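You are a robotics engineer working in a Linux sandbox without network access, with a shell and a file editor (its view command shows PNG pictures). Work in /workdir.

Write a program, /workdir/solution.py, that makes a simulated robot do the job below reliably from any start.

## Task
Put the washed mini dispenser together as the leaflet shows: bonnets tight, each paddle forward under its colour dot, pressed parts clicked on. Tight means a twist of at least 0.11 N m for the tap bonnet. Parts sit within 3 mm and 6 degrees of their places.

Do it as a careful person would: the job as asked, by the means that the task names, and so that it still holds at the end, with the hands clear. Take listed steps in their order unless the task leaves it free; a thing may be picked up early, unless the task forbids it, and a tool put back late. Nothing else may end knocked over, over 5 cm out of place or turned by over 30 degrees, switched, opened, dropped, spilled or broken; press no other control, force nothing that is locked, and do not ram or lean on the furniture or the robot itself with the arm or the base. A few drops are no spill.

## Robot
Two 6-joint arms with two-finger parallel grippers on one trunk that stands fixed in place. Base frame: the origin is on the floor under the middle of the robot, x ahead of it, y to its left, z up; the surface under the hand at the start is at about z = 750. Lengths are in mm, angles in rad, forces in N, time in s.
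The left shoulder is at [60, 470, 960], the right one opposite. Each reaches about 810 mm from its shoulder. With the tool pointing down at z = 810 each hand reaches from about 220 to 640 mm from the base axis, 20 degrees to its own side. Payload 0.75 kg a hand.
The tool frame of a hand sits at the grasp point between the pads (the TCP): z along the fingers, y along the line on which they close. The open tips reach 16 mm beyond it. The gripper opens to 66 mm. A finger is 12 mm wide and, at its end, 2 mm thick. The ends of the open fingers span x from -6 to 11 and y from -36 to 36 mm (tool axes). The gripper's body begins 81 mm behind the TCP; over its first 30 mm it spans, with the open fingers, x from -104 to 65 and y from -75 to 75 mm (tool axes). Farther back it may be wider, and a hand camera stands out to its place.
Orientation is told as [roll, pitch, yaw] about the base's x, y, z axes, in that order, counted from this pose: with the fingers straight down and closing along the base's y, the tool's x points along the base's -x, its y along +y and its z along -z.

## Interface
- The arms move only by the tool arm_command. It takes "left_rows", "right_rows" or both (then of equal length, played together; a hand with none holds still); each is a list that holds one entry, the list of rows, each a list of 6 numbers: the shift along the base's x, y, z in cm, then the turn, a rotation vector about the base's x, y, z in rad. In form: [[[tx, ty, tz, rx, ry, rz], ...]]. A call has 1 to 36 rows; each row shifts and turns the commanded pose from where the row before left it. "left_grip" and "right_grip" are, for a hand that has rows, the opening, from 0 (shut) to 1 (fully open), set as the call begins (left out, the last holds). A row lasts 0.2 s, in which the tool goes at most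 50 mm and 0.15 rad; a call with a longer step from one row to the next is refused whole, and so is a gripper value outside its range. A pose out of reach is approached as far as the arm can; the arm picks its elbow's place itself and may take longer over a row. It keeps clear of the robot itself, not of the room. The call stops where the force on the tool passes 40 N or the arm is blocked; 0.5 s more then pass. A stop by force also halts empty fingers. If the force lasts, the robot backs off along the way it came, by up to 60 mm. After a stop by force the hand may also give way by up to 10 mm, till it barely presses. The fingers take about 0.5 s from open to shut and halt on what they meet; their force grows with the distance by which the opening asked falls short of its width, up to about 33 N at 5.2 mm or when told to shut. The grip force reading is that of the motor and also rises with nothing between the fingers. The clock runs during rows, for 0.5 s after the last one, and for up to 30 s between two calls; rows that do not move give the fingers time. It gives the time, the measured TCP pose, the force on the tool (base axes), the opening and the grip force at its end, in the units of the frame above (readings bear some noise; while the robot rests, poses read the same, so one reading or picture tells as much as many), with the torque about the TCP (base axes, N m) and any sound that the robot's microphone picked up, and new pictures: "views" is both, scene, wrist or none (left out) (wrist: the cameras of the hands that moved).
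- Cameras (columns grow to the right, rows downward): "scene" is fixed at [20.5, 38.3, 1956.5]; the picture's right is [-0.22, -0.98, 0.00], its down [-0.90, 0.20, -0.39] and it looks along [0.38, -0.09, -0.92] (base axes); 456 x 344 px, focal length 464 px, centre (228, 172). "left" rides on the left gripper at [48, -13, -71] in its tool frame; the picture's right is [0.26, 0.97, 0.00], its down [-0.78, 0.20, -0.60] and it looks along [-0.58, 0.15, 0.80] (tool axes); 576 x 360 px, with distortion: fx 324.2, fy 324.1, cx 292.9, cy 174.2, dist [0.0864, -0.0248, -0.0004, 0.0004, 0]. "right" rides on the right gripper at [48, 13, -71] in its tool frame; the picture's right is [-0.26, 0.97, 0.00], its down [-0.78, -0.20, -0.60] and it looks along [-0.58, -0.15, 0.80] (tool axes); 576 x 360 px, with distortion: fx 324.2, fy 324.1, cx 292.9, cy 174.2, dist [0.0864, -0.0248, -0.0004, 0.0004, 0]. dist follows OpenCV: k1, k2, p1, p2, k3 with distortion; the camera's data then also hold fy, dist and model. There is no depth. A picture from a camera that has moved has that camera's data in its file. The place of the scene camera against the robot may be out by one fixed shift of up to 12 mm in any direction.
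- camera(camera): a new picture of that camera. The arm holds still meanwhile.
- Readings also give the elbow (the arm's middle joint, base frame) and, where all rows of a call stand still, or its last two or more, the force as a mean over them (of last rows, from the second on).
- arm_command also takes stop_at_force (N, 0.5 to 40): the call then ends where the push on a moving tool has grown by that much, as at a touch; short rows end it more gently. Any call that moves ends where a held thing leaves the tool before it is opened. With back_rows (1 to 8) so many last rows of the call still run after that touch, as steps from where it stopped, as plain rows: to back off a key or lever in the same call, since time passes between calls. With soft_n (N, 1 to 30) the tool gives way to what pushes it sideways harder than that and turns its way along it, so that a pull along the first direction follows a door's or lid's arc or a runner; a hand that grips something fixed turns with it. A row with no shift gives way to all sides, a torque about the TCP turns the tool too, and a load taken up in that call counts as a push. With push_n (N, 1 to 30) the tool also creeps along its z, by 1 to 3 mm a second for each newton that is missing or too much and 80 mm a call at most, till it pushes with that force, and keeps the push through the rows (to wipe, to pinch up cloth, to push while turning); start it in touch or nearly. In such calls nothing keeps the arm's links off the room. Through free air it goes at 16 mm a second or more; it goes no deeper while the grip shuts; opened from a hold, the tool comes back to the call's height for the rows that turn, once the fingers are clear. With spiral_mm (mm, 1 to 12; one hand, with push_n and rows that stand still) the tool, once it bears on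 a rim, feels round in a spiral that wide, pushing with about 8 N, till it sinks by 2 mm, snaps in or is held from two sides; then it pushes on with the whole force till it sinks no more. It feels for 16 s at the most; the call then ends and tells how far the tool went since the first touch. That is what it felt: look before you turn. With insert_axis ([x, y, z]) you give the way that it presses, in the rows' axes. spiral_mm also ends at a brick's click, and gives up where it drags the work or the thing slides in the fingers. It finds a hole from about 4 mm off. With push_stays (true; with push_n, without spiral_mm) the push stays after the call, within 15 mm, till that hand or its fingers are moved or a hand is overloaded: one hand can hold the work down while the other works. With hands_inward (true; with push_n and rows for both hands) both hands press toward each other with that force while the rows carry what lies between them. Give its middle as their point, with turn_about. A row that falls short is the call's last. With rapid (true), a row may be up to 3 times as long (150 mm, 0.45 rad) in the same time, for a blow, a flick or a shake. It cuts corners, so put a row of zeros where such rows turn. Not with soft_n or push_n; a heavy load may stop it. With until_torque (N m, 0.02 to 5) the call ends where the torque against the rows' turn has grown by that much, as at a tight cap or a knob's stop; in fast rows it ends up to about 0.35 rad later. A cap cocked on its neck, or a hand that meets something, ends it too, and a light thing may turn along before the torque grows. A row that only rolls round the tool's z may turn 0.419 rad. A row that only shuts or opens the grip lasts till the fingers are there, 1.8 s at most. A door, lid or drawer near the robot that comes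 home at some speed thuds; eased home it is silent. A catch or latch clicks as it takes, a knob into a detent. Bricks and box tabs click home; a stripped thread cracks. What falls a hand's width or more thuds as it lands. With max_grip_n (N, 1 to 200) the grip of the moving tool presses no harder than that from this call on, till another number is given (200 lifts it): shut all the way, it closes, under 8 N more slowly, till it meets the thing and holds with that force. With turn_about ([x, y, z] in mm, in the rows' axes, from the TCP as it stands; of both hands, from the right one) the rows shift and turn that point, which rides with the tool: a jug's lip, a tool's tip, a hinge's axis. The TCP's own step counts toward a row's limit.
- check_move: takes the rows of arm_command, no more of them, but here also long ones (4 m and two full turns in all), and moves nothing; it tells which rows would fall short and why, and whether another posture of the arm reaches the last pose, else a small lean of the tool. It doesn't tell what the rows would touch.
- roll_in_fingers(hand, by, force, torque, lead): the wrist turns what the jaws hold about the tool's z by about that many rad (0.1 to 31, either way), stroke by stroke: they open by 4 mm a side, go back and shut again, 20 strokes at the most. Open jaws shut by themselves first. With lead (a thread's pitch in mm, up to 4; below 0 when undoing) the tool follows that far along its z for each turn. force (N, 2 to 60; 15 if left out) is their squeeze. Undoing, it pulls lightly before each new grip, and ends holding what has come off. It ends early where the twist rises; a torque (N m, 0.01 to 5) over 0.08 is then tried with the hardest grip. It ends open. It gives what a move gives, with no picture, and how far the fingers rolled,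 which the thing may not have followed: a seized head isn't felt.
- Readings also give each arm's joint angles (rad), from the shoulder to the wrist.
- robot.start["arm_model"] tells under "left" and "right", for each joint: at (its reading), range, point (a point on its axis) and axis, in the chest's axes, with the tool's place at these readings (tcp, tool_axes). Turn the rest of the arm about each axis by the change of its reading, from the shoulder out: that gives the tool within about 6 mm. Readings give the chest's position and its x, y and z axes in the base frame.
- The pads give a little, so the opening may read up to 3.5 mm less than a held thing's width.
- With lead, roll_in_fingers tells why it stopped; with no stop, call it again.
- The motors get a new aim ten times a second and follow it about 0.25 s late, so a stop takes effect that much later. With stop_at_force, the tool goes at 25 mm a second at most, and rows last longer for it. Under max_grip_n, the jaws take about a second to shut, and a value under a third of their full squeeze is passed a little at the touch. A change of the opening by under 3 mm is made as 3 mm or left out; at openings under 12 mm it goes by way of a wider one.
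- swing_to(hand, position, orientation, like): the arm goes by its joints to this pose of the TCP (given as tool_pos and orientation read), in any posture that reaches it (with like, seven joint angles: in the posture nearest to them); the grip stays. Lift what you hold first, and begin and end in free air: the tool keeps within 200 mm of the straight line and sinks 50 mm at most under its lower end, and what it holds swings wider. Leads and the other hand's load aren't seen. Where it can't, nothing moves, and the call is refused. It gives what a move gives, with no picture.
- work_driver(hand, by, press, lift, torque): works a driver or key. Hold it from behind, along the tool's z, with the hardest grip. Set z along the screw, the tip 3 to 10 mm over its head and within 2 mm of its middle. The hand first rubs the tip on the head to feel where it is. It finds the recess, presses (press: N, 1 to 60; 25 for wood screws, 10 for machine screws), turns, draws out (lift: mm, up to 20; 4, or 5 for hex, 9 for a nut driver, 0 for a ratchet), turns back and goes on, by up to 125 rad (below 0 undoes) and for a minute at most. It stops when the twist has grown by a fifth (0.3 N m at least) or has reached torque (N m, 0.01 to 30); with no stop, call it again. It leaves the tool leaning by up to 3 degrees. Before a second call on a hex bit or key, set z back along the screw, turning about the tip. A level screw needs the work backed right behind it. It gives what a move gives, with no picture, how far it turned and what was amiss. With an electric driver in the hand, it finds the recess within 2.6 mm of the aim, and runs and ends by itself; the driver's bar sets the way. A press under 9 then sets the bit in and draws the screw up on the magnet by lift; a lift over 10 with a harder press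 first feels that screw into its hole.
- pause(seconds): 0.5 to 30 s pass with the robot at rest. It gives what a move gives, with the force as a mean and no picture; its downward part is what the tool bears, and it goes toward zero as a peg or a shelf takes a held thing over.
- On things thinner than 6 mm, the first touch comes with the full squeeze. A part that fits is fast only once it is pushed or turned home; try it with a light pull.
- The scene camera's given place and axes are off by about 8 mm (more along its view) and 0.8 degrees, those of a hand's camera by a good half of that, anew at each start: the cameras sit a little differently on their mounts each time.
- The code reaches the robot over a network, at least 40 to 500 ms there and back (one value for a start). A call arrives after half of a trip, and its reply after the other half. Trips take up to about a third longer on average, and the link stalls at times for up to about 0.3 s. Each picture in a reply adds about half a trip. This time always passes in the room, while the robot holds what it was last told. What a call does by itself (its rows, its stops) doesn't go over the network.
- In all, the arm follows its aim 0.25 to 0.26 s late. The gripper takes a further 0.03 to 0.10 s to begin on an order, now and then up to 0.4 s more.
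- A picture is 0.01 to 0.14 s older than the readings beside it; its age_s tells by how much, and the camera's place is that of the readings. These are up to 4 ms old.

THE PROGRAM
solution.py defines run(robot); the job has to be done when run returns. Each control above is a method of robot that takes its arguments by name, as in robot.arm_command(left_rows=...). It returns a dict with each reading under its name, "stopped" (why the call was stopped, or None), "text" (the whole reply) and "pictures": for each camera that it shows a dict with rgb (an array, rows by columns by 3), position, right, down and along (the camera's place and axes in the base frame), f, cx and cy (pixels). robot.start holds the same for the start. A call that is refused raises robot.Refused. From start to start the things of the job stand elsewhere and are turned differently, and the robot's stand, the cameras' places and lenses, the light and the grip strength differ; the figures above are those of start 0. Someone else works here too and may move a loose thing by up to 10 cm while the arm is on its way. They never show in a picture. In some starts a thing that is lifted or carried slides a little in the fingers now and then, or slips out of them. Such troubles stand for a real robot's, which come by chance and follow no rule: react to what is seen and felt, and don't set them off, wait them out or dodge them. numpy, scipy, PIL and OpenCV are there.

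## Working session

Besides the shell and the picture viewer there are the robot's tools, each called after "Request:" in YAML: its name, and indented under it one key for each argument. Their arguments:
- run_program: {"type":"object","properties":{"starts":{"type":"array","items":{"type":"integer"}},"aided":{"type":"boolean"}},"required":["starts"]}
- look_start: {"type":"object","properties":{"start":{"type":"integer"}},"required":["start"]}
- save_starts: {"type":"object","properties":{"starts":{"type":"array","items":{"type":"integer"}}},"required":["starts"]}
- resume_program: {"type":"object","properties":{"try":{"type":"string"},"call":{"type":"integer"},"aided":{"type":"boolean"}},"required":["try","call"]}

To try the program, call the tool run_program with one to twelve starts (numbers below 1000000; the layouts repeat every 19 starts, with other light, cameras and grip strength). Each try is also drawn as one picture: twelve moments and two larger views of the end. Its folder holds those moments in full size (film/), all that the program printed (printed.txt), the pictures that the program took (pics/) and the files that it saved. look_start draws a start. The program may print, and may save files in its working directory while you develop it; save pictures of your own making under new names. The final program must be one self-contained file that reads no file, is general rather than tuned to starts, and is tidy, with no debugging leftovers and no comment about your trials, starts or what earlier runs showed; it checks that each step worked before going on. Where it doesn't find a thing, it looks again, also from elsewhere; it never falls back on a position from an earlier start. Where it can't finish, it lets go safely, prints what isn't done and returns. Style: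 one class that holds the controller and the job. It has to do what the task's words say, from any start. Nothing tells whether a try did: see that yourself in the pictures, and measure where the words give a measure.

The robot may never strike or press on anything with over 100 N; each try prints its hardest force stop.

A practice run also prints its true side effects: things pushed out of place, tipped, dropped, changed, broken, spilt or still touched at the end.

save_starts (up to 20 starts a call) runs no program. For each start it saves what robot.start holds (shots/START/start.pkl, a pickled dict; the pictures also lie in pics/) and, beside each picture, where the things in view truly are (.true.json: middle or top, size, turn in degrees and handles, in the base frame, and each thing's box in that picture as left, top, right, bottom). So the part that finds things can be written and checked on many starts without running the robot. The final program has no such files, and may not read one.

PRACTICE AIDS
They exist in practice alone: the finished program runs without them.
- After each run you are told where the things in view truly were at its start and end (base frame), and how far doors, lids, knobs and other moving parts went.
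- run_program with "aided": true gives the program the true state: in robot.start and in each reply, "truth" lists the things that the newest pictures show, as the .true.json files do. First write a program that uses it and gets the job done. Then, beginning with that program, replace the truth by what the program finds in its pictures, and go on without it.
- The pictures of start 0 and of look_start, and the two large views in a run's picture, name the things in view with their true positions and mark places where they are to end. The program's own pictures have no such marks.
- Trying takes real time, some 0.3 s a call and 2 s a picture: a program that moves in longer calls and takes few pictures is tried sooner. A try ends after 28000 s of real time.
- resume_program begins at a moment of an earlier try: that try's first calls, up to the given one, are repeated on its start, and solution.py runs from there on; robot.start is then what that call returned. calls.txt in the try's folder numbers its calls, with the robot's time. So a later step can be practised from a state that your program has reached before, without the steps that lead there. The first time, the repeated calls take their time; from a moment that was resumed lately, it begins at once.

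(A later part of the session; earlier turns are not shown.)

Request:
run_program:
  starts: [108,110,111,112,114,115,116,117,119,120,122,126]
  aided: true

```text
start 108: the program ran to its end; ended at 1854 s after 641 calls; force stops 0; side effects: none; picture: runs/034_start108/film.png
truly, at the start (base frame, mm): mini dispenser middle [510.0, -156.0, 870.0], turned -93.0 degrees; bottle collar middle [400.0, 110.0, 778.0], turned -92.0 degrees; tap plunger middle [343.0, -323.0, 780.0], turned -90.0 degrees; tap spring middle [343.0, -373.0, 763.0], turned -90.0 degrees; tap plunger middle [405.0, -323.0, 780.0], turned -90.0 degrees; tap spring middle [405.0, -373.0, 763.0], turned -90.0 degrees; drip pan middle [563.0, -435.0, 766.0], turned -90.0 degrees; drip grille middle [477.0, -435.0, 769.0], turned -90.0 degrees; tank baffle middle [540.0, 94.0, 771.0], turned -92.0 degrees; bottle spike middle [401.0, 245.0, 773.0], turned -92.0 degrees; air filter middle [443.0, 236.0, 764.0], turned 82.0 degrees; tap bonnet middle [343.0, -429.0, 767.0], turned -90.0 degrees; red paddle middle [375.0, -487.0, 764.0], turned -90.0 degrees; tap bonnet middle [405.0, -429.0, 767.0], turned -90.0 degrees; blue paddle middle [375.0, -547.0, 764.0], turned -90.0 degrees; parts tray middle [457.0, 153.0, 756.0], turned -92.0 degrees
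truly, at the end (base frame, mm): mini dispenser middle [505.0, -150.0, 870.0], turned -101.0 degrees; bottle collar middle [546.0, -158.0, 964.0], turned -123.0 degrees; tap plunger middle [426.0, -84.0, 926.0], turned -80.0 degrees; tap spring middle [427.0, -84.0, 923.0], turned 53.0 degrees; tap plunger middle [407.0, -180.0, 926.0], turned -76.0 degrees; tap spring middle [407.0, -180.0, 923.0], turned -86.0 degrees; drip pan middle [417.0, -132.0, 770.0], turned -101.0 degrees; drip grille middle [416.0, -132.0, 783.0], turned -102.0 degrees; air filter middle [589.0, -244.0, 990.0], turned -8.0 degrees; tap bonnet middle [407.0, -179.0, 923.0], turned -75.0 degrees; red paddle middle [406.0, -82.0, 946.0], turned -98.0 degrees; tap bonnet middle [426.0, -85.0, 923.0], turned -85.0 degrees; blue paddle middle [388.0, -176.0, 946.0], turned -99.0 degrees; parts tray middle [455.0, -435.0, 756.0], turned -90.0 degrees
truly, parts that move: blue cold water paddle turns from 0 (shut) to 20 (open) degrees: -0 at the start, -0 to -0 on the way, -0 at the end
left ['grille']
calls 641 pics 142 real 2658

start 110: the program ran to its end; ended at 789 s after 312 calls; force stops 0; side effects: mini grille is still touched; picture: runs/034_start110/film.png
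truly, at the start (base frame, mm): mini dispenser middle [463.0, -161.0, 870.0], turned -85.0 degrees; bottle collar middle [350.0, 110.0, 778.0], turned -90.0 degrees; tap plunger middle [308.0, -335.0, 780.0], turned -93.0 degrees; tap spring middle [305.0, -385.0, 763.0], turned -93.0 degrees; tap plunger middle [370.0, -338.0, 780.0], turned -93.0 degrees; tap spring middle [447.0, -361.0, 763.0], turned -158.0 degrees; drip pan middle [522.0, -458.0, 766.0], turned -93.0 degrees; drip grille middle [436.0, -453.0, 769.0], turned -93.0 degrees; tank baffle middle [490.0, 100.0, 771.0], turned -90.0 degrees; bottle spike middle [345.0, 245.0, 773.0], turned -90.0 degrees; air filter middle [455.0, 235.0, 764.0], turned -90.0 degrees; tap bonnet middle [303.0, -441.0, 767.0], turned -93.0 degrees; red paddle middle [332.0, -500.0, 764.0], turned -93.0 degrees; tap bonnet middle [365.0, -444.0, 767.0], turned -93.0 degrees; blue paddle middle [329.0, -560.0, 764.0], turned -93.0 degrees; red hot water paddle middle [754.0, 301.0, 950.0], turned to -0.0 degrees (shut 0.0, open 20.0)
truly, at the end (base frame, mm): mini dispenser middle [463.0, -161.0, 870.0], turned -85.0 degrees; bottle collar middle [504.0, -157.0, 964.0], turned -95.0 degrees; tap plunger middle [308.0, -335.0, 780.0], turned -93.0 degrees; tap spring middle [305.0, -385.0, 763.0], turned -93.0 degrees; tap plunger middle [370.0, -338.0, 780.0], turned -93.0 degrees; tap spring middle [447.0, -361.0, 763.0], turned -158.0 degrees; drip pan middle [375.0, -169.0, 770.0], turned -85.0 degrees; drip grille middle [316.0, -460.0, 1061.0], turned -91.0 degrees; bottle spike middle [504.0, -157.0, 968.0], turned 76.0 degrees; air filter middle [570.0, -227.0, 990.0], turned -160.0 degrees; tap bonnet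 middle [303.0, -441.0, 767.0], turned -93.0 degrees; red paddle middle [332.0, -500.0, 764.0], turned -93.0 degrees; tap bonnet middle [365.0, -444.0, 767.0], turned -93.0 degrees; blue paddle middle [329.0, -560.0, 764.0], turned -93.0 degrees; parts tray middle [414.0, -452.0, 756.0], turned -93.0 degrees; parts tray middle [405.0, 155.0, 756.0], turned -90.0 degrees
truly, parts that move: red hot water paddle turns from 0 (shut) to 20 (open) degrees: -0 at the start, -0 to -0 on the way, -0 at the end; blue cold water paddle turns from 0 (shut) to 20 (open) degrees: -0 at the start, -0 to -0 on the way, -0 at the end
FAILED 5 grille
left ['grille', 'plunger', 'plunger', 'spring', 'spring', 'bonnet', 'bonnet', 'red paddle', 'blue paddle']
calls 312 pics 90 real 974

start 111: the program ran to its end; ended at 45 s after 15 calls; force stops 0; side effects: none; picture: runs/034_start111/film.png
truly, at the start (base frame, mm): mini dispenser middle [451.0, -40.0, 870.0], turned -90.0 degrees; bottle collar middle [365.0, 201.0, 778.0], turned -79.0 degrees; tap plunger middle [301.0, -212.0, 780.0], turned -91.0 degrees; tap plunger middle [363.0, -213.0, 780.0], turned -91.0 degrees; drip pan middle [518.0, -329.0, 766.0], turned -91.0 degrees; drip grille middle [433.0, -327.0, 769.0], turned -91.0 degrees; tank baffle middle [504.0, 218.0, 771.0], turned -79.0 degrees; bottle spike middle [334.0, 332.0, 773.0], turned -79.0 degrees; air filter middle [394.0, 315.0, 764.0], turned -3.0 degrees; tap bonnet middle [299.0, -318.0, 767.0], turned -91.0 degrees; red paddle middle [329.0, -376.0, 764.0], turned -91.0 degrees; tap bonnet middle [361.0, -319.0, 767.0], turned -91.0 degrees; blue paddle middle [328.0, -436.0, 764.0], turned -91.0 degrees; parts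 tray middle [411.0, -326.0, 756.0], turned -91.0 degrees; leaflet middle [704.0, -403.0, 883.0], turned -91.0 degrees; parts tray middle [410.0, 255.0, 756.0], turned -79.0 degrees
truly, at the end (base frame, mm): mini dispenser middle [451.0, -40.0, 870.0], turned -90.0 degrees; bottle collar middle [365.0, 201.0, 778.0], turned -79.0 degrees; tap plunger middle [301.0, -212.0, 780.0], turned -91.0 degrees; tap plunger middle [363.0, -213.0, 780.0], turned -91.0 degrees; drip pan middle [518.0, -329.0, 766.0], turned -91.0 degrees; drip grille middle [433.0, -327.0, 769.0], turned -91.0 degrees; tank baffle middle [504.0, 218.0, 771.0], turned -79.0 degrees; bottle spike middle [334.0, 332.0, 773.0], turned -79.0 degrees; air filter middle [394.0, 315.0, 764.0], turned -3.0 degrees; tap bonnet middle [299.0, -318.0, 767.0], turned -91.0 degrees; red paddle middle [329.0, -376.0, 764.0], turned -91.0 degrees; tap bonnet middle [361.0, -319.0, 767.0], turned -91.0 degrees; blue paddle middle [328.0, -436.0, 764.0], turned -91.0 degrees; parts tray middle [411.0, -326.0, 756.0], turned -91.0 degrees; parts tray middle [410.0, 255.0, 756.0], turned -79.0 degrees
left ['baffle', 'collar', 'spike', 'filter', 'pan', 'grille', 'plunger', 'plunger', 'spring', 'spring', 'bonnet', 'bonnet', 'red paddle', 'blue paddle']
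calls 15 pics 11 real 46

start 112: the program ran to its end; ended at 1767 s after 608 calls; force stops 0; side effects: none; picture: runs/034_start112/film.png
truly, at the start (base frame, mm): mini dispenser middle [466.0, 1.0, 870.0], turned -89.0 degrees; bottle collar middle [353.0, 257.0, 778.0], turned -83.0 degrees; tap plunger middle [302.0, -156.0, 780.0], turned -92.0 degrees; tap plunger middle [364.0, -159.0, 780.0], turned -92.0 degrees; tap spring middle [362.0, -209.0, 763.0], turned -92.0 degrees; drip pan middle [518.0, -277.0, 766.0], turned -92.0 degrees; drip grille middle [432.0, -273.0, 769.0], turned -92.0 degrees; tank baffle middle [494.0, 263.0, 771.0], turned -83.0 degrees; bottle spike middle [333.0, 390.0, 773.0], turned -83.0 degrees; air filter middle [382.0, 383.0, 764.0], turned -136.0 degrees; tap bonnet middle [298.0, -262.0, 767.0], turned -92.0 degrees; red paddle middle [328.0, -321.0, 764.0], turned -92.0 degrees; tap bonnet middle [360.0, -265.0, 767.0], turned -92.0 degrees; blue paddle middle [326.0, -381.0, 764.0], turned -92.0 degrees; parts tray middle [410.0, -272.0, 756.0], turned -92.0 degrees; parts tray middle [403.0, 308.0, 756.0], turned -83.0 degrees
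truly, at the end (base frame, mm): mini dispenser middle [463.0, 1.0, 870.0], turned -90.0 degrees; bottle collar middle [504.0, 2.0, 964.0], turned -75.0 degrees; tap plunger middle [372.0, 49.0, 926.0], turned -138.0 degrees; tap spring middle [372.0, 49.0, 923.0], turned -153.0 degrees; drip pan middle [373.0, 3.0, 770.0], turned -91.0 degrees; drip grille middle [372.0, 2.0, 783.0], turned 89.0 degrees; bottle spike middle [504.0, 2.0, 968.0], turned -64.0 degrees; air filter middle [563.0, -75.0, 990.0], turned -142.0 degrees; tap bonnet middle [372.0, -46.0, 923.0], turned 35.0 degrees; red paddle middle [353.0, 51.0, 946.0], turned -92.0 degrees; tap bonnet middle [373.0, 50.0, 923.0], turned 179.0 degrees; blue paddle middle [352.0, -46.0, 946.0], turned -90.0 degrees; parts tray middle [403.0, 308.0, 756.0], turned -83.0 degrees; parts tray middle [410.0, -272.0, 756.0], turned -92.0 degrees; dispenser plug middle [670.0, -625.0, 930.0], turned 180.0 degrees
truly, parts that move: red hot water paddle turns from 0 (shut) to 20 (open) degrees: -0 at the start, -0 to -0 on the way, -0 at the end; blue cold water paddle turns from 0 (shut) to 20 (open) degrees: -0 at the start, -0 to -0 on the way, -0 at the end
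left []
calls 608 pics 136 real 2642

start 114: the program ran to its end; ended at 1867 s after 605 calls; force stops 0; side effects: none; picture: runs/034_start114/film.png
truly, at the start (base frame, mm): mini dispenser middle [501.0, -90.0, 870.0], turned -90.0 degrees; bottle collar middle [400.0, 160.0, 778.0], turned -90.0 degrees; tap plunger middle [343.0, -273.0, 780.0], turned -90.0 degrees; tap spring middle [343.0, -323.0, 763.0], turned -90.0 degrees; tap plunger middle [405.0, -273.0, 780.0], turned -90.0 degrees; tap spring middle [405.0, -323.0, 763.0], turned -90.0 degrees; drip pan middle [563.0, -385.0, 766.0], turned -90.0 degrees; drip grille middle [477.0, -385.0, 769.0], turned -90.0 degrees; tank baffle middle [534.0, 372.0, 770.0], turned 73.0 degrees; bottle spike middle [395.0, 295.0, 773.0], turned -90.0 degrees; tap bonnet middle [343.0, -379.0, 767.0], turned -90.0 degrees; red paddle middle [375.0, -437.0, 764.0], turned -90.0 degrees; tap bonnet middle [405.0, -379.0, 767.0], turned -90.0 degrees; blue paddle middle [375.0, -497.0, 764.0], turned -90.0 degrees; parts tray middle [455.0, -385.0, 756.0], turned -90.0 degrees; parts tray middle [455.0, 205.0, 756.0], turned -90.0 degrees
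truly, at the end (base frame, mm): mini dispenser middle [492.0, -91.0, 870.0], turned -90.0 degrees; bottle collar middle [532.0, -90.0, 964.0], turned -63.0 degrees; tap plunger middle [402.0, -139.0, 926.0], turned -64.0 degrees; drip pan middle [402.0, -91.0, 770.0], turned -90.0 degrees; drip grille middle [401.0, -92.0, 783.0], turned -90.0 degrees; bottle spike middle [532.0, -90.0, 968.0], turned -80.0 degrees; air filter middle [593.0, -167.0, 990.0], turned -60.0 degrees; tap bonnet middle [402.0, -140.0, 923.0], turned -72.0 degrees; red paddle middle [393.0, -62.0, 947.0], turned -24.0 degrees; tap bonnet middle [401.0, -44.0, 923.0], turned 20.0 degrees; blue paddle middle [375.0, -497.0, 764.0], turned -90.0 degrees
truly, parts that move: red hot water paddle turns from 0 (shut) to 20 (open) degrees: -0 at the start, -0 to -0 on the way, -0 at the end; blue cold water paddle turns from 0 (shut) to 20 (open) degrees: -0 at the start, -0 to -0 on the way, -0 at the end
FAILED 12 red paddle
left ['red paddle', 'blue paddle']
calls 605 pics 145 real 2596

start 115: the program ran to its end; ended at 1516 s after 550 calls; force stops 0; side effects: none; picture: runs/034_start115/film.png
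truly, at the start (base frame, mm): mini dispenser middle [564.0, -151.0, 870.0], turned -86.0 degrees; bottle collar middle [459.0, 107.0, 778.0], turned -89.0 degrees; tap plunger middle [406.0, -327.0, 780.0], turned -94.0 degrees; tap spring middle [403.0, -377.0, 763.0], turned -94.0 degrees; tap plunger middle [468.0, -331.0, 780.0], turned -94.0 degrees; tap spring middle [479.0, -364.0, 763.0], turned 99.0 degrees; drip pan middle [619.0, -453.0, 766.0], turned -94.0 degrees; drip grille middle [533.0, -447.0, 769.0], turned -94.0 degrees; tank baffle middle [600.0, 100.0, 771.0], turned -89.0 degrees; bottle spike middle [451.0, 242.0, 773.0], turned -89.0 degrees; air filter middle [561.0, 234.0, 764.0], turned -89.0 degrees; tap bonnet middle [400.0, -433.0, 767.0], turned -94.0 degrees; red paddle middle [428.0, -493.0, 764.0], turned -94.0 degrees; tap bonnet middle [462.0, -437.0, 767.0], turned -94.0 degrees; blue paddle middle [425.0, -553.0, 764.0], turned -94.0 degrees; parts tray middle [513.0, 153.0, 756.0], turned -89.0 degrees
truly, at the end (base frame, mm): mini dispenser middle [561.0, -155.0, 870.0], turned -84.0 degrees; bottle collar middle [602.0, -150.0, 964.0], turned -122.0 degrees; tap plunger middle [465.0, -118.0, 926.0], turned 11.0 degrees; tap spring middle [475.0, -213.0, 923.0], turned -74.0 degrees; tap plunger middle [476.0, -213.0, 926.0], turned -71.0 degrees; tap spring middle [465.0, -118.0, 923.0], turned 177.0 degrees; drip pan middle [472.0, -166.0, 770.0], turned -84.0 degrees; drip grille middle [472.0, -166.0, 783.0], turned -84.0 degrees; bottle spike middle [602.0, -150.0, 968.0], turned -109.0 degrees; air filter middle [669.0, -220.0, 990.0], turned -79.0 degrees; tap bonnet middle [466.0, -117.0, 923.0], turned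 46.0 degrees; red paddle middle [446.0, -120.0, 946.0], turned -83.0 degrees; tap bonnet middle [476.0, -213.0, 923.0], turned -74.0 degrees; blue paddle middle [456.0, -215.0, 946.0], turned -83.0 degrees; parts tray middle [511.0, -446.0, 756.0], turned -94.0 degrees
truly, parts that move: blue cold water paddle turns from 0 (shut) to 20 (open) degrees: -0 at the start, -0 to -0 on the way, -0 at the end
left []
calls 550 pics 119 real 2172

start 116: the program ran to its end; ended at 2090 s after 703 calls; force stops 0; side effects: none; picture: runs/034_start116/film.png
truly, at the start (base frame, mm): mini dispenser middle [471.0, 5.0, 870.0], turned -92.0 degrees; bottle collar middle [350.0, 260.0, 778.0], turned -90.0 degrees; tap plunger middle [313.0, -164.0, 780.0], turned -94.0 degrees; tap spring middle [309.0, -214.0, 763.0], turned -94.0 degrees; tap plunger middle [375.0, -169.0, 780.0], turned -94.0 degrees; tap spring middle [371.0, -219.0, 763.0], turned -94.0 degrees; drip pan middle [525.0, -291.0, 766.0], turned -94.0 degrees; drip grille middle [439.0, -285.0, 769.0], turned -94.0 degrees; tank baffle middle [579.0, 303.0, 770.0], turned 89.0 degrees; bottle spike middle [345.0, 395.0, 773.0], turned -90.0 degrees; air filter middle [386.0, 373.0, 764.0], turned -31.0 degrees; tap bonnet middle [306.0, -270.0, 767.0], turned -94.0 degrees; red paddle middle [334.0, -330.0, 764.0], turned -94.0 degrees; tap bonnet middle [367.0, -274.0, 767.0], turned -94.0 degrees; blue paddle middle [330.0, -390.0, 764.0], turned -94.0 degrees; parts tray middle [417.0, -284.0, 756.0], turned -94.0 degrees
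truly, at the end (base frame, mm): mini dispenser middle [461.0, 12.0, 870.0], turned -96.0 degrees; bottle collar middle [502.0, 8.0, 964.0], turned -62.0 degrees; tap plunger middle [376.0, 68.0, 926.0], turned -8.0 degrees; tap spring middle [377.0, 69.0, 923.0], turned 39.0 degrees; drip pan middle [371.0, 21.0, 770.0], turned -96.0 degrees; drip grille middle [371.0, 21.0, 783.0], turned 83.0 degrees; bottle spike middle [502.0, 8.0, 968.0], turned -76.0 degrees; air filter middle [553.0, -74.0, 990.0], turned -32.0 degrees; tap bonnet middle [375.0, 69.0, 923.0], turned 21.0 degrees; red paddle middle [356.0, 71.0, 946.0], turned -96.0 degrees; tap bonnet middle [366.0, -27.0, 923.0], turned 21.0 degrees; blue paddle middle [346.0, -25.0, 946.0], turned -95.0 degrees; parts tray middle [405.0, 305.0, 756.0], turned -90.0 degrees; parts tray middle [417.0, -284.0, 756.0], turned -94.0 degrees; dispenser plug middle [670.0, -625.0, 930.0], turned 180.0 degrees
truly, parts that move: blue cold water paddle turns from 0 (shut) to 20 (open) degrees: -0 at the start, -0 to -0 on the way, -0 at the end
left ['pan']
calls 703 pics 157 real 2995

start 117: the program ran to its end; ended at 1852 s after 620 calls; force stops 0; side effects: mini is still touched; picture: runs/034_start117/film.png
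truly, at the start (base frame, mm): mini dispenser middle [466.0, -3.0, 870.0], turned -94.0 degrees; bottle collar middle [350.0, 260.0, 778.0], turned -90.0 degrees; tap plunger middle [293.0, -173.0, 780.0], turned -90.0 degrees; tap plunger middle [355.0, -173.0, 780.0], turned -90.0 degrees; tap spring middle [355.0, -223.0, 763.0], turned -90.0 degrees; drip pan middle [513.0, -285.0, 766.0], turned -90.0 degrees; drip grille middle [427.0, -285.0, 769.0], turned -90.0 degrees; tank baffle middle [510.0, 465.0, 770.0], turned 167.0 degrees; bottle spike middle [345.0, 395.0, 773.0], turned -90.0 degrees; air filter middle [401.0, 386.0, 764.0], turned -128.0 degrees; tap bonnet middle [293.0, -279.0, 767.0], turned -90.0 degrees; red paddle middle [325.0, -337.0, 764.0], turned -90.0 degrees; tap bonnet middle [355.0, -279.0, 767.0], turned -90.0 degrees; blue paddle middle [325.0, -397.0, 764.0], turned -90.0 degrees; parts tray middle [405.0, -285.0, 756.0], turned -90.0 degrees; parts tray middle [405.0, 305.0, 756.0], turned -90.0 degrees
truly, at the end (base frame, mm): mini dispenser middle [503.0, 16.0, 870.0], turned -105.0 degrees; bottle collar middle [544.0, 7.0, 964.0], turned -84.0 degrees; tap plunger middle [404.0, -6.0, 926.0], turned -33.0 degrees; drip pan middle [416.0, 40.0, 770.0], turned -105.0 degrees; drip grille middle [415.0, 40.0, 783.0], turned 75.0 degrees; bottle spike middle [544.0, 7.0, 968.0], turned -84.0 degrees; air filter middle [580.0, -83.0, 990.0], turned -148.0 degrees; tap bonnet middle [403.0, -6.0, 923.0], turned -129.0 degrees; red paddle middle [444.0, 76.0, 946.0], turned 58.0 degrees; tap bonnet middle [428.0, 86.0, 923.0], turned 149.0 degrees; parts tray middle [405.0, 305.0, 756.0], turned -90.0 degrees; parts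 tray middle [405.0, -285.0, 756.0], turned -90.0 degrees
truly, parts that move: blue cold water paddle turns from 0 (shut) to 20 (open) degrees: -0 at the start, -0 to -0 on the way, -0 at the end; red hot water paddle turns from 0 (shut) to 20 (open) degrees: -0 at the start, -0 to -0 on the way, -0 at the end
FAILED 13 blue paddle
left ['blue paddle']
calls 620 pics 156 real 2912

start 119: the program ran to its end; ended at 766 s after 313 calls; force stops 0; side effects: none; picture: runs/034_start119/film.png
truly, at the start (base frame, mm): mini dispenser middle [468.0, -156.0, 870.0], turned -84.0 degrees; bottle collar middle [350.0, 110.0, 778.0], turned -90.0 degrees; tap spring middle [355.0, -373.0, 763.0], turned -90.0 degrees; drip pan middle [513.0, -435.0, 766.0], turned -90.0 degrees; drip grille middle [427.0, -435.0, 769.0], turned -90.0 degrees; tank baffle middle [490.0, 100.0, 771.0], turned -90.0 degrees; bottle spike middle [345.0, 245.0, 773.0], turned -90.0 degrees; air filter middle [455.0, 235.0, 764.0], turned -90.0 degrees; tap bonnet middle [293.0, -429.0, 767.0], turned -90.0 degrees; red paddle middle [325.0, -487.0, 764.0], turned -90.0 degrees; tap bonnet middle [355.0, -429.0, 767.0], turned -90.0 degrees; blue paddle middle [325.0, -547.0, 764.0], turned -90.0 degrees; parts tray middle [405.0, -435.0, 756.0], turned -90.0 degrees; red hot water paddle middle [754.0, 301.0, 950.0], turned to -0.0 degrees (shut 0.0, open 20.0)
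truly, at the end (base frame, mm): mini dispenser middle [468.0, -156.0, 870.0], turned -84.0 degrees; bottle collar middle [508.0, -151.0, 964.0], turned -114.0 degrees; tap plunger middle [293.0, -323.0, 780.0], turned -90.0 degrees; drip pan middle [380.0, -165.0, 770.0], turned -84.0 degrees; drip grille middle [379.0, -166.0, 783.0], turned 96.0 degrees; bottle spike middle [508.0, -151.0, 968.0], turned -91.0 degrees; air filter middle [577.0, -220.0, 990.0], turned -50.0 degrees; tap bonnet middle [293.0, -429.0, 767.0], turned -90.0 degrees; red paddle middle [325.0, -487.0, 764.0], turned -90.0 degrees; tap bonnet middle [355.0, -429.0, 767.0], turned -90.0 degrees; blue paddle middle [325.0, -547.0, 764.0], turned -90.0 degrees; parts tray middle [405.0, -435.0, 756.0], turned -90.0 degrees
truly, parts that move: red hot water paddle turns from 0 (shut) to 20 (open) degrees: -0 at the start, -0 to -0 on the way, -0 at the end; blue cold water paddle turns from 0 (shut) to 20 (open) degrees: -0 at the start, -0 to -0 on the way, -0 at the end
FAILED 7 plunger
left ['plunger', 'spring', 'spring', 'bonnet', 'bonnet', 'red paddle', 'blue paddle']
calls 313 pics 92 real 854

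start 120: the program ran to its end; ended at 1773 s after 608 calls; force stops 0; side effects: none; picture: runs/034_start120/film.png
truly, at the start (base frame, mm): mini dispenser middle [601.0, -40.0, 870.0], turned -90.0 degrees; bottle collar middle [500.0, 210.0, 778.0], turned -90.0 degrees; tap plunger middle [444.0, -228.0, 780.0], turned -87.0 degrees; tap spring middle [447.0, -278.0, 763.0], turned -87.0 degrees; tap plunger middle [506.0, -224.0, 780.0], turned -87.0 degrees; tap spring middle [557.0, -242.0, 763.0], turned 171.0 degrees; drip pan middle [670.0, -327.0, 766.0], turned -87.0 degrees; drip grille middle [585.0, -332.0, 769.0], turned -87.0 degrees; tank baffle middle [640.0, 200.0, 771.0], turned -90.0 degrees; bottle spike middle [495.0, 345.0, 773.0], turned -90.0 degrees; air filter middle [605.0, 335.0, 764.0], turned -90.0 degrees; tap bonnet middle [450.0, -333.0, 767.0], turned -87.0 degrees; red paddle middle [486.0, -389.0, 764.0], turned -87.0 degrees; tap bonnet middle [512.0, -330.0, 767.0], turned -87.0 degrees; blue paddle middle [489.0, -449.0, 764.0], turned -87.0 degrees; parts tray middle [563.0, -333.0, 756.0], turned -87.0 degrees
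truly, at the end (base frame, mm): mini dispenser middle [576.0, -53.0, 870.0], turned -94.0 degrees; bottle collar middle [616.0, -57.0, 964.0], turned -68.0 degrees; tap plunger middle [490.0, 1.0, 926.0], turned -8.0 degrees; drip pan middle [487.0, -46.0, 770.0], turned -94.0 degrees; drip grille middle [486.0, -46.0, 783.0], turned 86.0 degrees; bottle spike middle [616.0, -57.0, 968.0], turned -144.0 degrees; air filter middle [671.0, -136.0, 990.0], turned -149.0 degrees; tap bonnet middle [482.0, -94.0, 923.0], turned 20.0 degrees; red paddle middle [470.0, 3.0, 946.0], turned -93.0 degrees; tap bonnet middle [490.0, 2.0, 923.0], turned 49.0 degrees; blue paddle middle [463.0, -92.0, 946.0], turned -94.0 degrees; parts tray middle [563.0, -333.0, 756.0], turned -87.0 degrees
truly, parts that move: blue cold water paddle turns from 0 (shut) to 20 (open) degrees: -0 at the start, -0 to -0 on the way, -0 at the end; red hot water paddle turns from 0 (shut) to 20 (open) degrees: -0 at the start, -0 to -0 on the way, -0 at the end
left ['grille']
calls 608 pics 133 real 2539

start 122: the program ran to its end; ended at 1924 s after 606 calls; force stops 0; side effects: none; picture: runs/034_start122/film.png
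truly, at the start (base frame, mm): mini dispenser middle [551.0, 10.0, 870.0], turned -90.0 degrees; bottle collar middle [450.0, 260.0, 778.0], turned -90.0 degrees; tap plunger middle [393.0, -173.0, 780.0], turned -90.0 degrees; tap spring middle [393.0, -223.0, 763.0], turned -90.0 degrees; tap plunger middle [455.0, -173.0, 780.0], turned -90.0 degrees; tap spring middle [455.0, -223.0, 763.0], turned -90.0 degrees; drip pan middle [613.0, -285.0, 766.0], turned -90.0 degrees; drip grille middle [527.0, -285.0, 769.0], turned -90.0 degrees; tank baffle middle [622.0, 494.0, 767.0], turned 179.0 degrees; bottle spike middle [445.0, 395.0, 773.0], turned -90.0 degrees; air filter middle [555.0, 385.0, 764.0], turned -90.0 degrees; tap bonnet middle [393.0, -279.0, 767.0], turned -90.0 degrees; red paddle middle [425.0, -337.0, 764.0], turned -90.0 degrees; tap bonnet middle [455.0, -279.0, 767.0], turned -90.0 degrees; blue paddle middle [425.0, -397.0, 764.0], turned -90.0 degrees; parts tray middle [505.0, -285.0, 756.0], turned -90.0 degrees
truly, at the end (base frame, mm): mini dispenser middle [517.0, 0.0, 870.0], turned -92.0 degrees; bottle collar middle [556.0, -2.0, 964.0], turned -141.0 degrees; tap plunger middle [429.0, 51.0, 926.0], turned 0.0 degrees; drip pan middle [428.0, 3.0, 770.0], turned -92.0 degrees; drip grille middle [428.0, 4.0, 783.0], turned -92.0 degrees; bottle spike middle [556.0, -2.0, 968.0], turned -98.0 degrees; air filter middle [614.0, -80.0, 990.0], turned -112.0 degrees; tap bonnet middle [425.0, -45.0, 923.0], turned 18.0 degrees; red paddle middle [409.0, 52.0, 946.0], turned -92.0 degrees; tap bonnet middle [428.0, 51.0, 923.0], turned 63.0 degrees; blue paddle middle [427.0, -65.0, 947.0], turned 6.0 degrees; parts tray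 middle [505.0, 305.0, 756.0], turned -90.0 degrees; parts tray middle [505.0, -285.0, 756.0], turned -90.0 degrees
truly, parts that move: blue cold water paddle turns from 0 (shut) to 20 (open) degrees: -0 at the start, -0 to -0 on the way, -0 at the end; red hot water paddle turns from 0 (shut) to 20 (open) degrees: -0 at the start, -0 to -0 on the way, -0 at the end
left []
calls 606 pics 139 real 2734

start 126: the program ran to its end; ended at 1927 s after 620 calls; force stops 0; side effects: none; picture: runs/034_start126/film.png
truly, at the start (base frame, mm): mini dispenser middle [557.0, -5.0, 870.0], turned -87.0 degrees; bottle collar middle [450.0, 260.0, 778.0], turned -90.0 degrees; tap plunger middle [393.0, -173.0, 780.0], turned -90.0 degrees; tap spring middle [393.0, -223.0, 763.0], turned -90.0 degrees; tap plunger middle [455.0, -173.0, 780.0], turned -90.0 degrees; tap spring middle [455.0, -223.0, 763.0], turned -90.0 degrees; drip pan middle [613.0, -285.0, 766.0], turned -90.0 degrees; drip grille middle [527.0, -285.0, 769.0], turned -90.0 degrees; tank baffle middle [667.0, 331.0, 770.0], turned 59.0 degrees; bottle spike middle [445.0, 395.0, 773.0], turned -90.0 degrees; tap bonnet middle [393.0, -279.0, 767.0], turned -90.0 degrees; red paddle middle [425.0, -337.0, 764.0], turned -90.0 degrees; tap bonnet middle [455.0, -279.0, 767.0], turned -90.0 degrees; blue paddle middle [425.0, -397.0, 764.0], turned -90.0 degrees; parts tray middle [505.0, -285.0, 756.0], turned -90.0 degrees
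truly, at the end (base frame, mm): mini dispenser middle [532.0, -20.0, 870.0], turned -87.0 degrees; bottle collar middle [572.0, -19.0, 964.0], turned -151.0 degrees; tap plunger middle [440.0, 22.0, 926.0], turned -157.0 degrees; drip pan middle [443.0, -26.0, 770.0], turned -87.0 degrees; drip grille middle [443.0, -25.0, 783.0], turned -86.0 degrees; bottle spike middle [572.0, -19.0, 968.0], turned -152.0 degrees; air filter middle [637.0, -91.0, 990.0], turned -163.0 degrees; tap bonnet middle [445.0, -73.0, 923.0], turned -171.0 degrees; red paddle middle [420.0, 22.0, 946.0], turned -88.0 degrees; tap bonnet middle [440.0, 23.0, 923.0], turned 174.0 degrees; blue paddle middle [425.0, -74.0, 946.0], turned -87.0 degrees; parts tray middle [505.0, 305.0, 756.0], turned -90.0 degrees; parts tray middle [505.0, -287.0, 756.0], turned -90.0 degrees
truly, parts that move: blue cold water paddle turns from 0 (shut) to 20 (open) degrees: -0 at the start, -0 to -0 on the way, -0 at the end; red hot water paddle turns from 0 (shut) to 20 (open) degrees: -0 at the start, -0 to -0 on the way, -0 at the end
left []
calls 620 pics 132 real 2865
```

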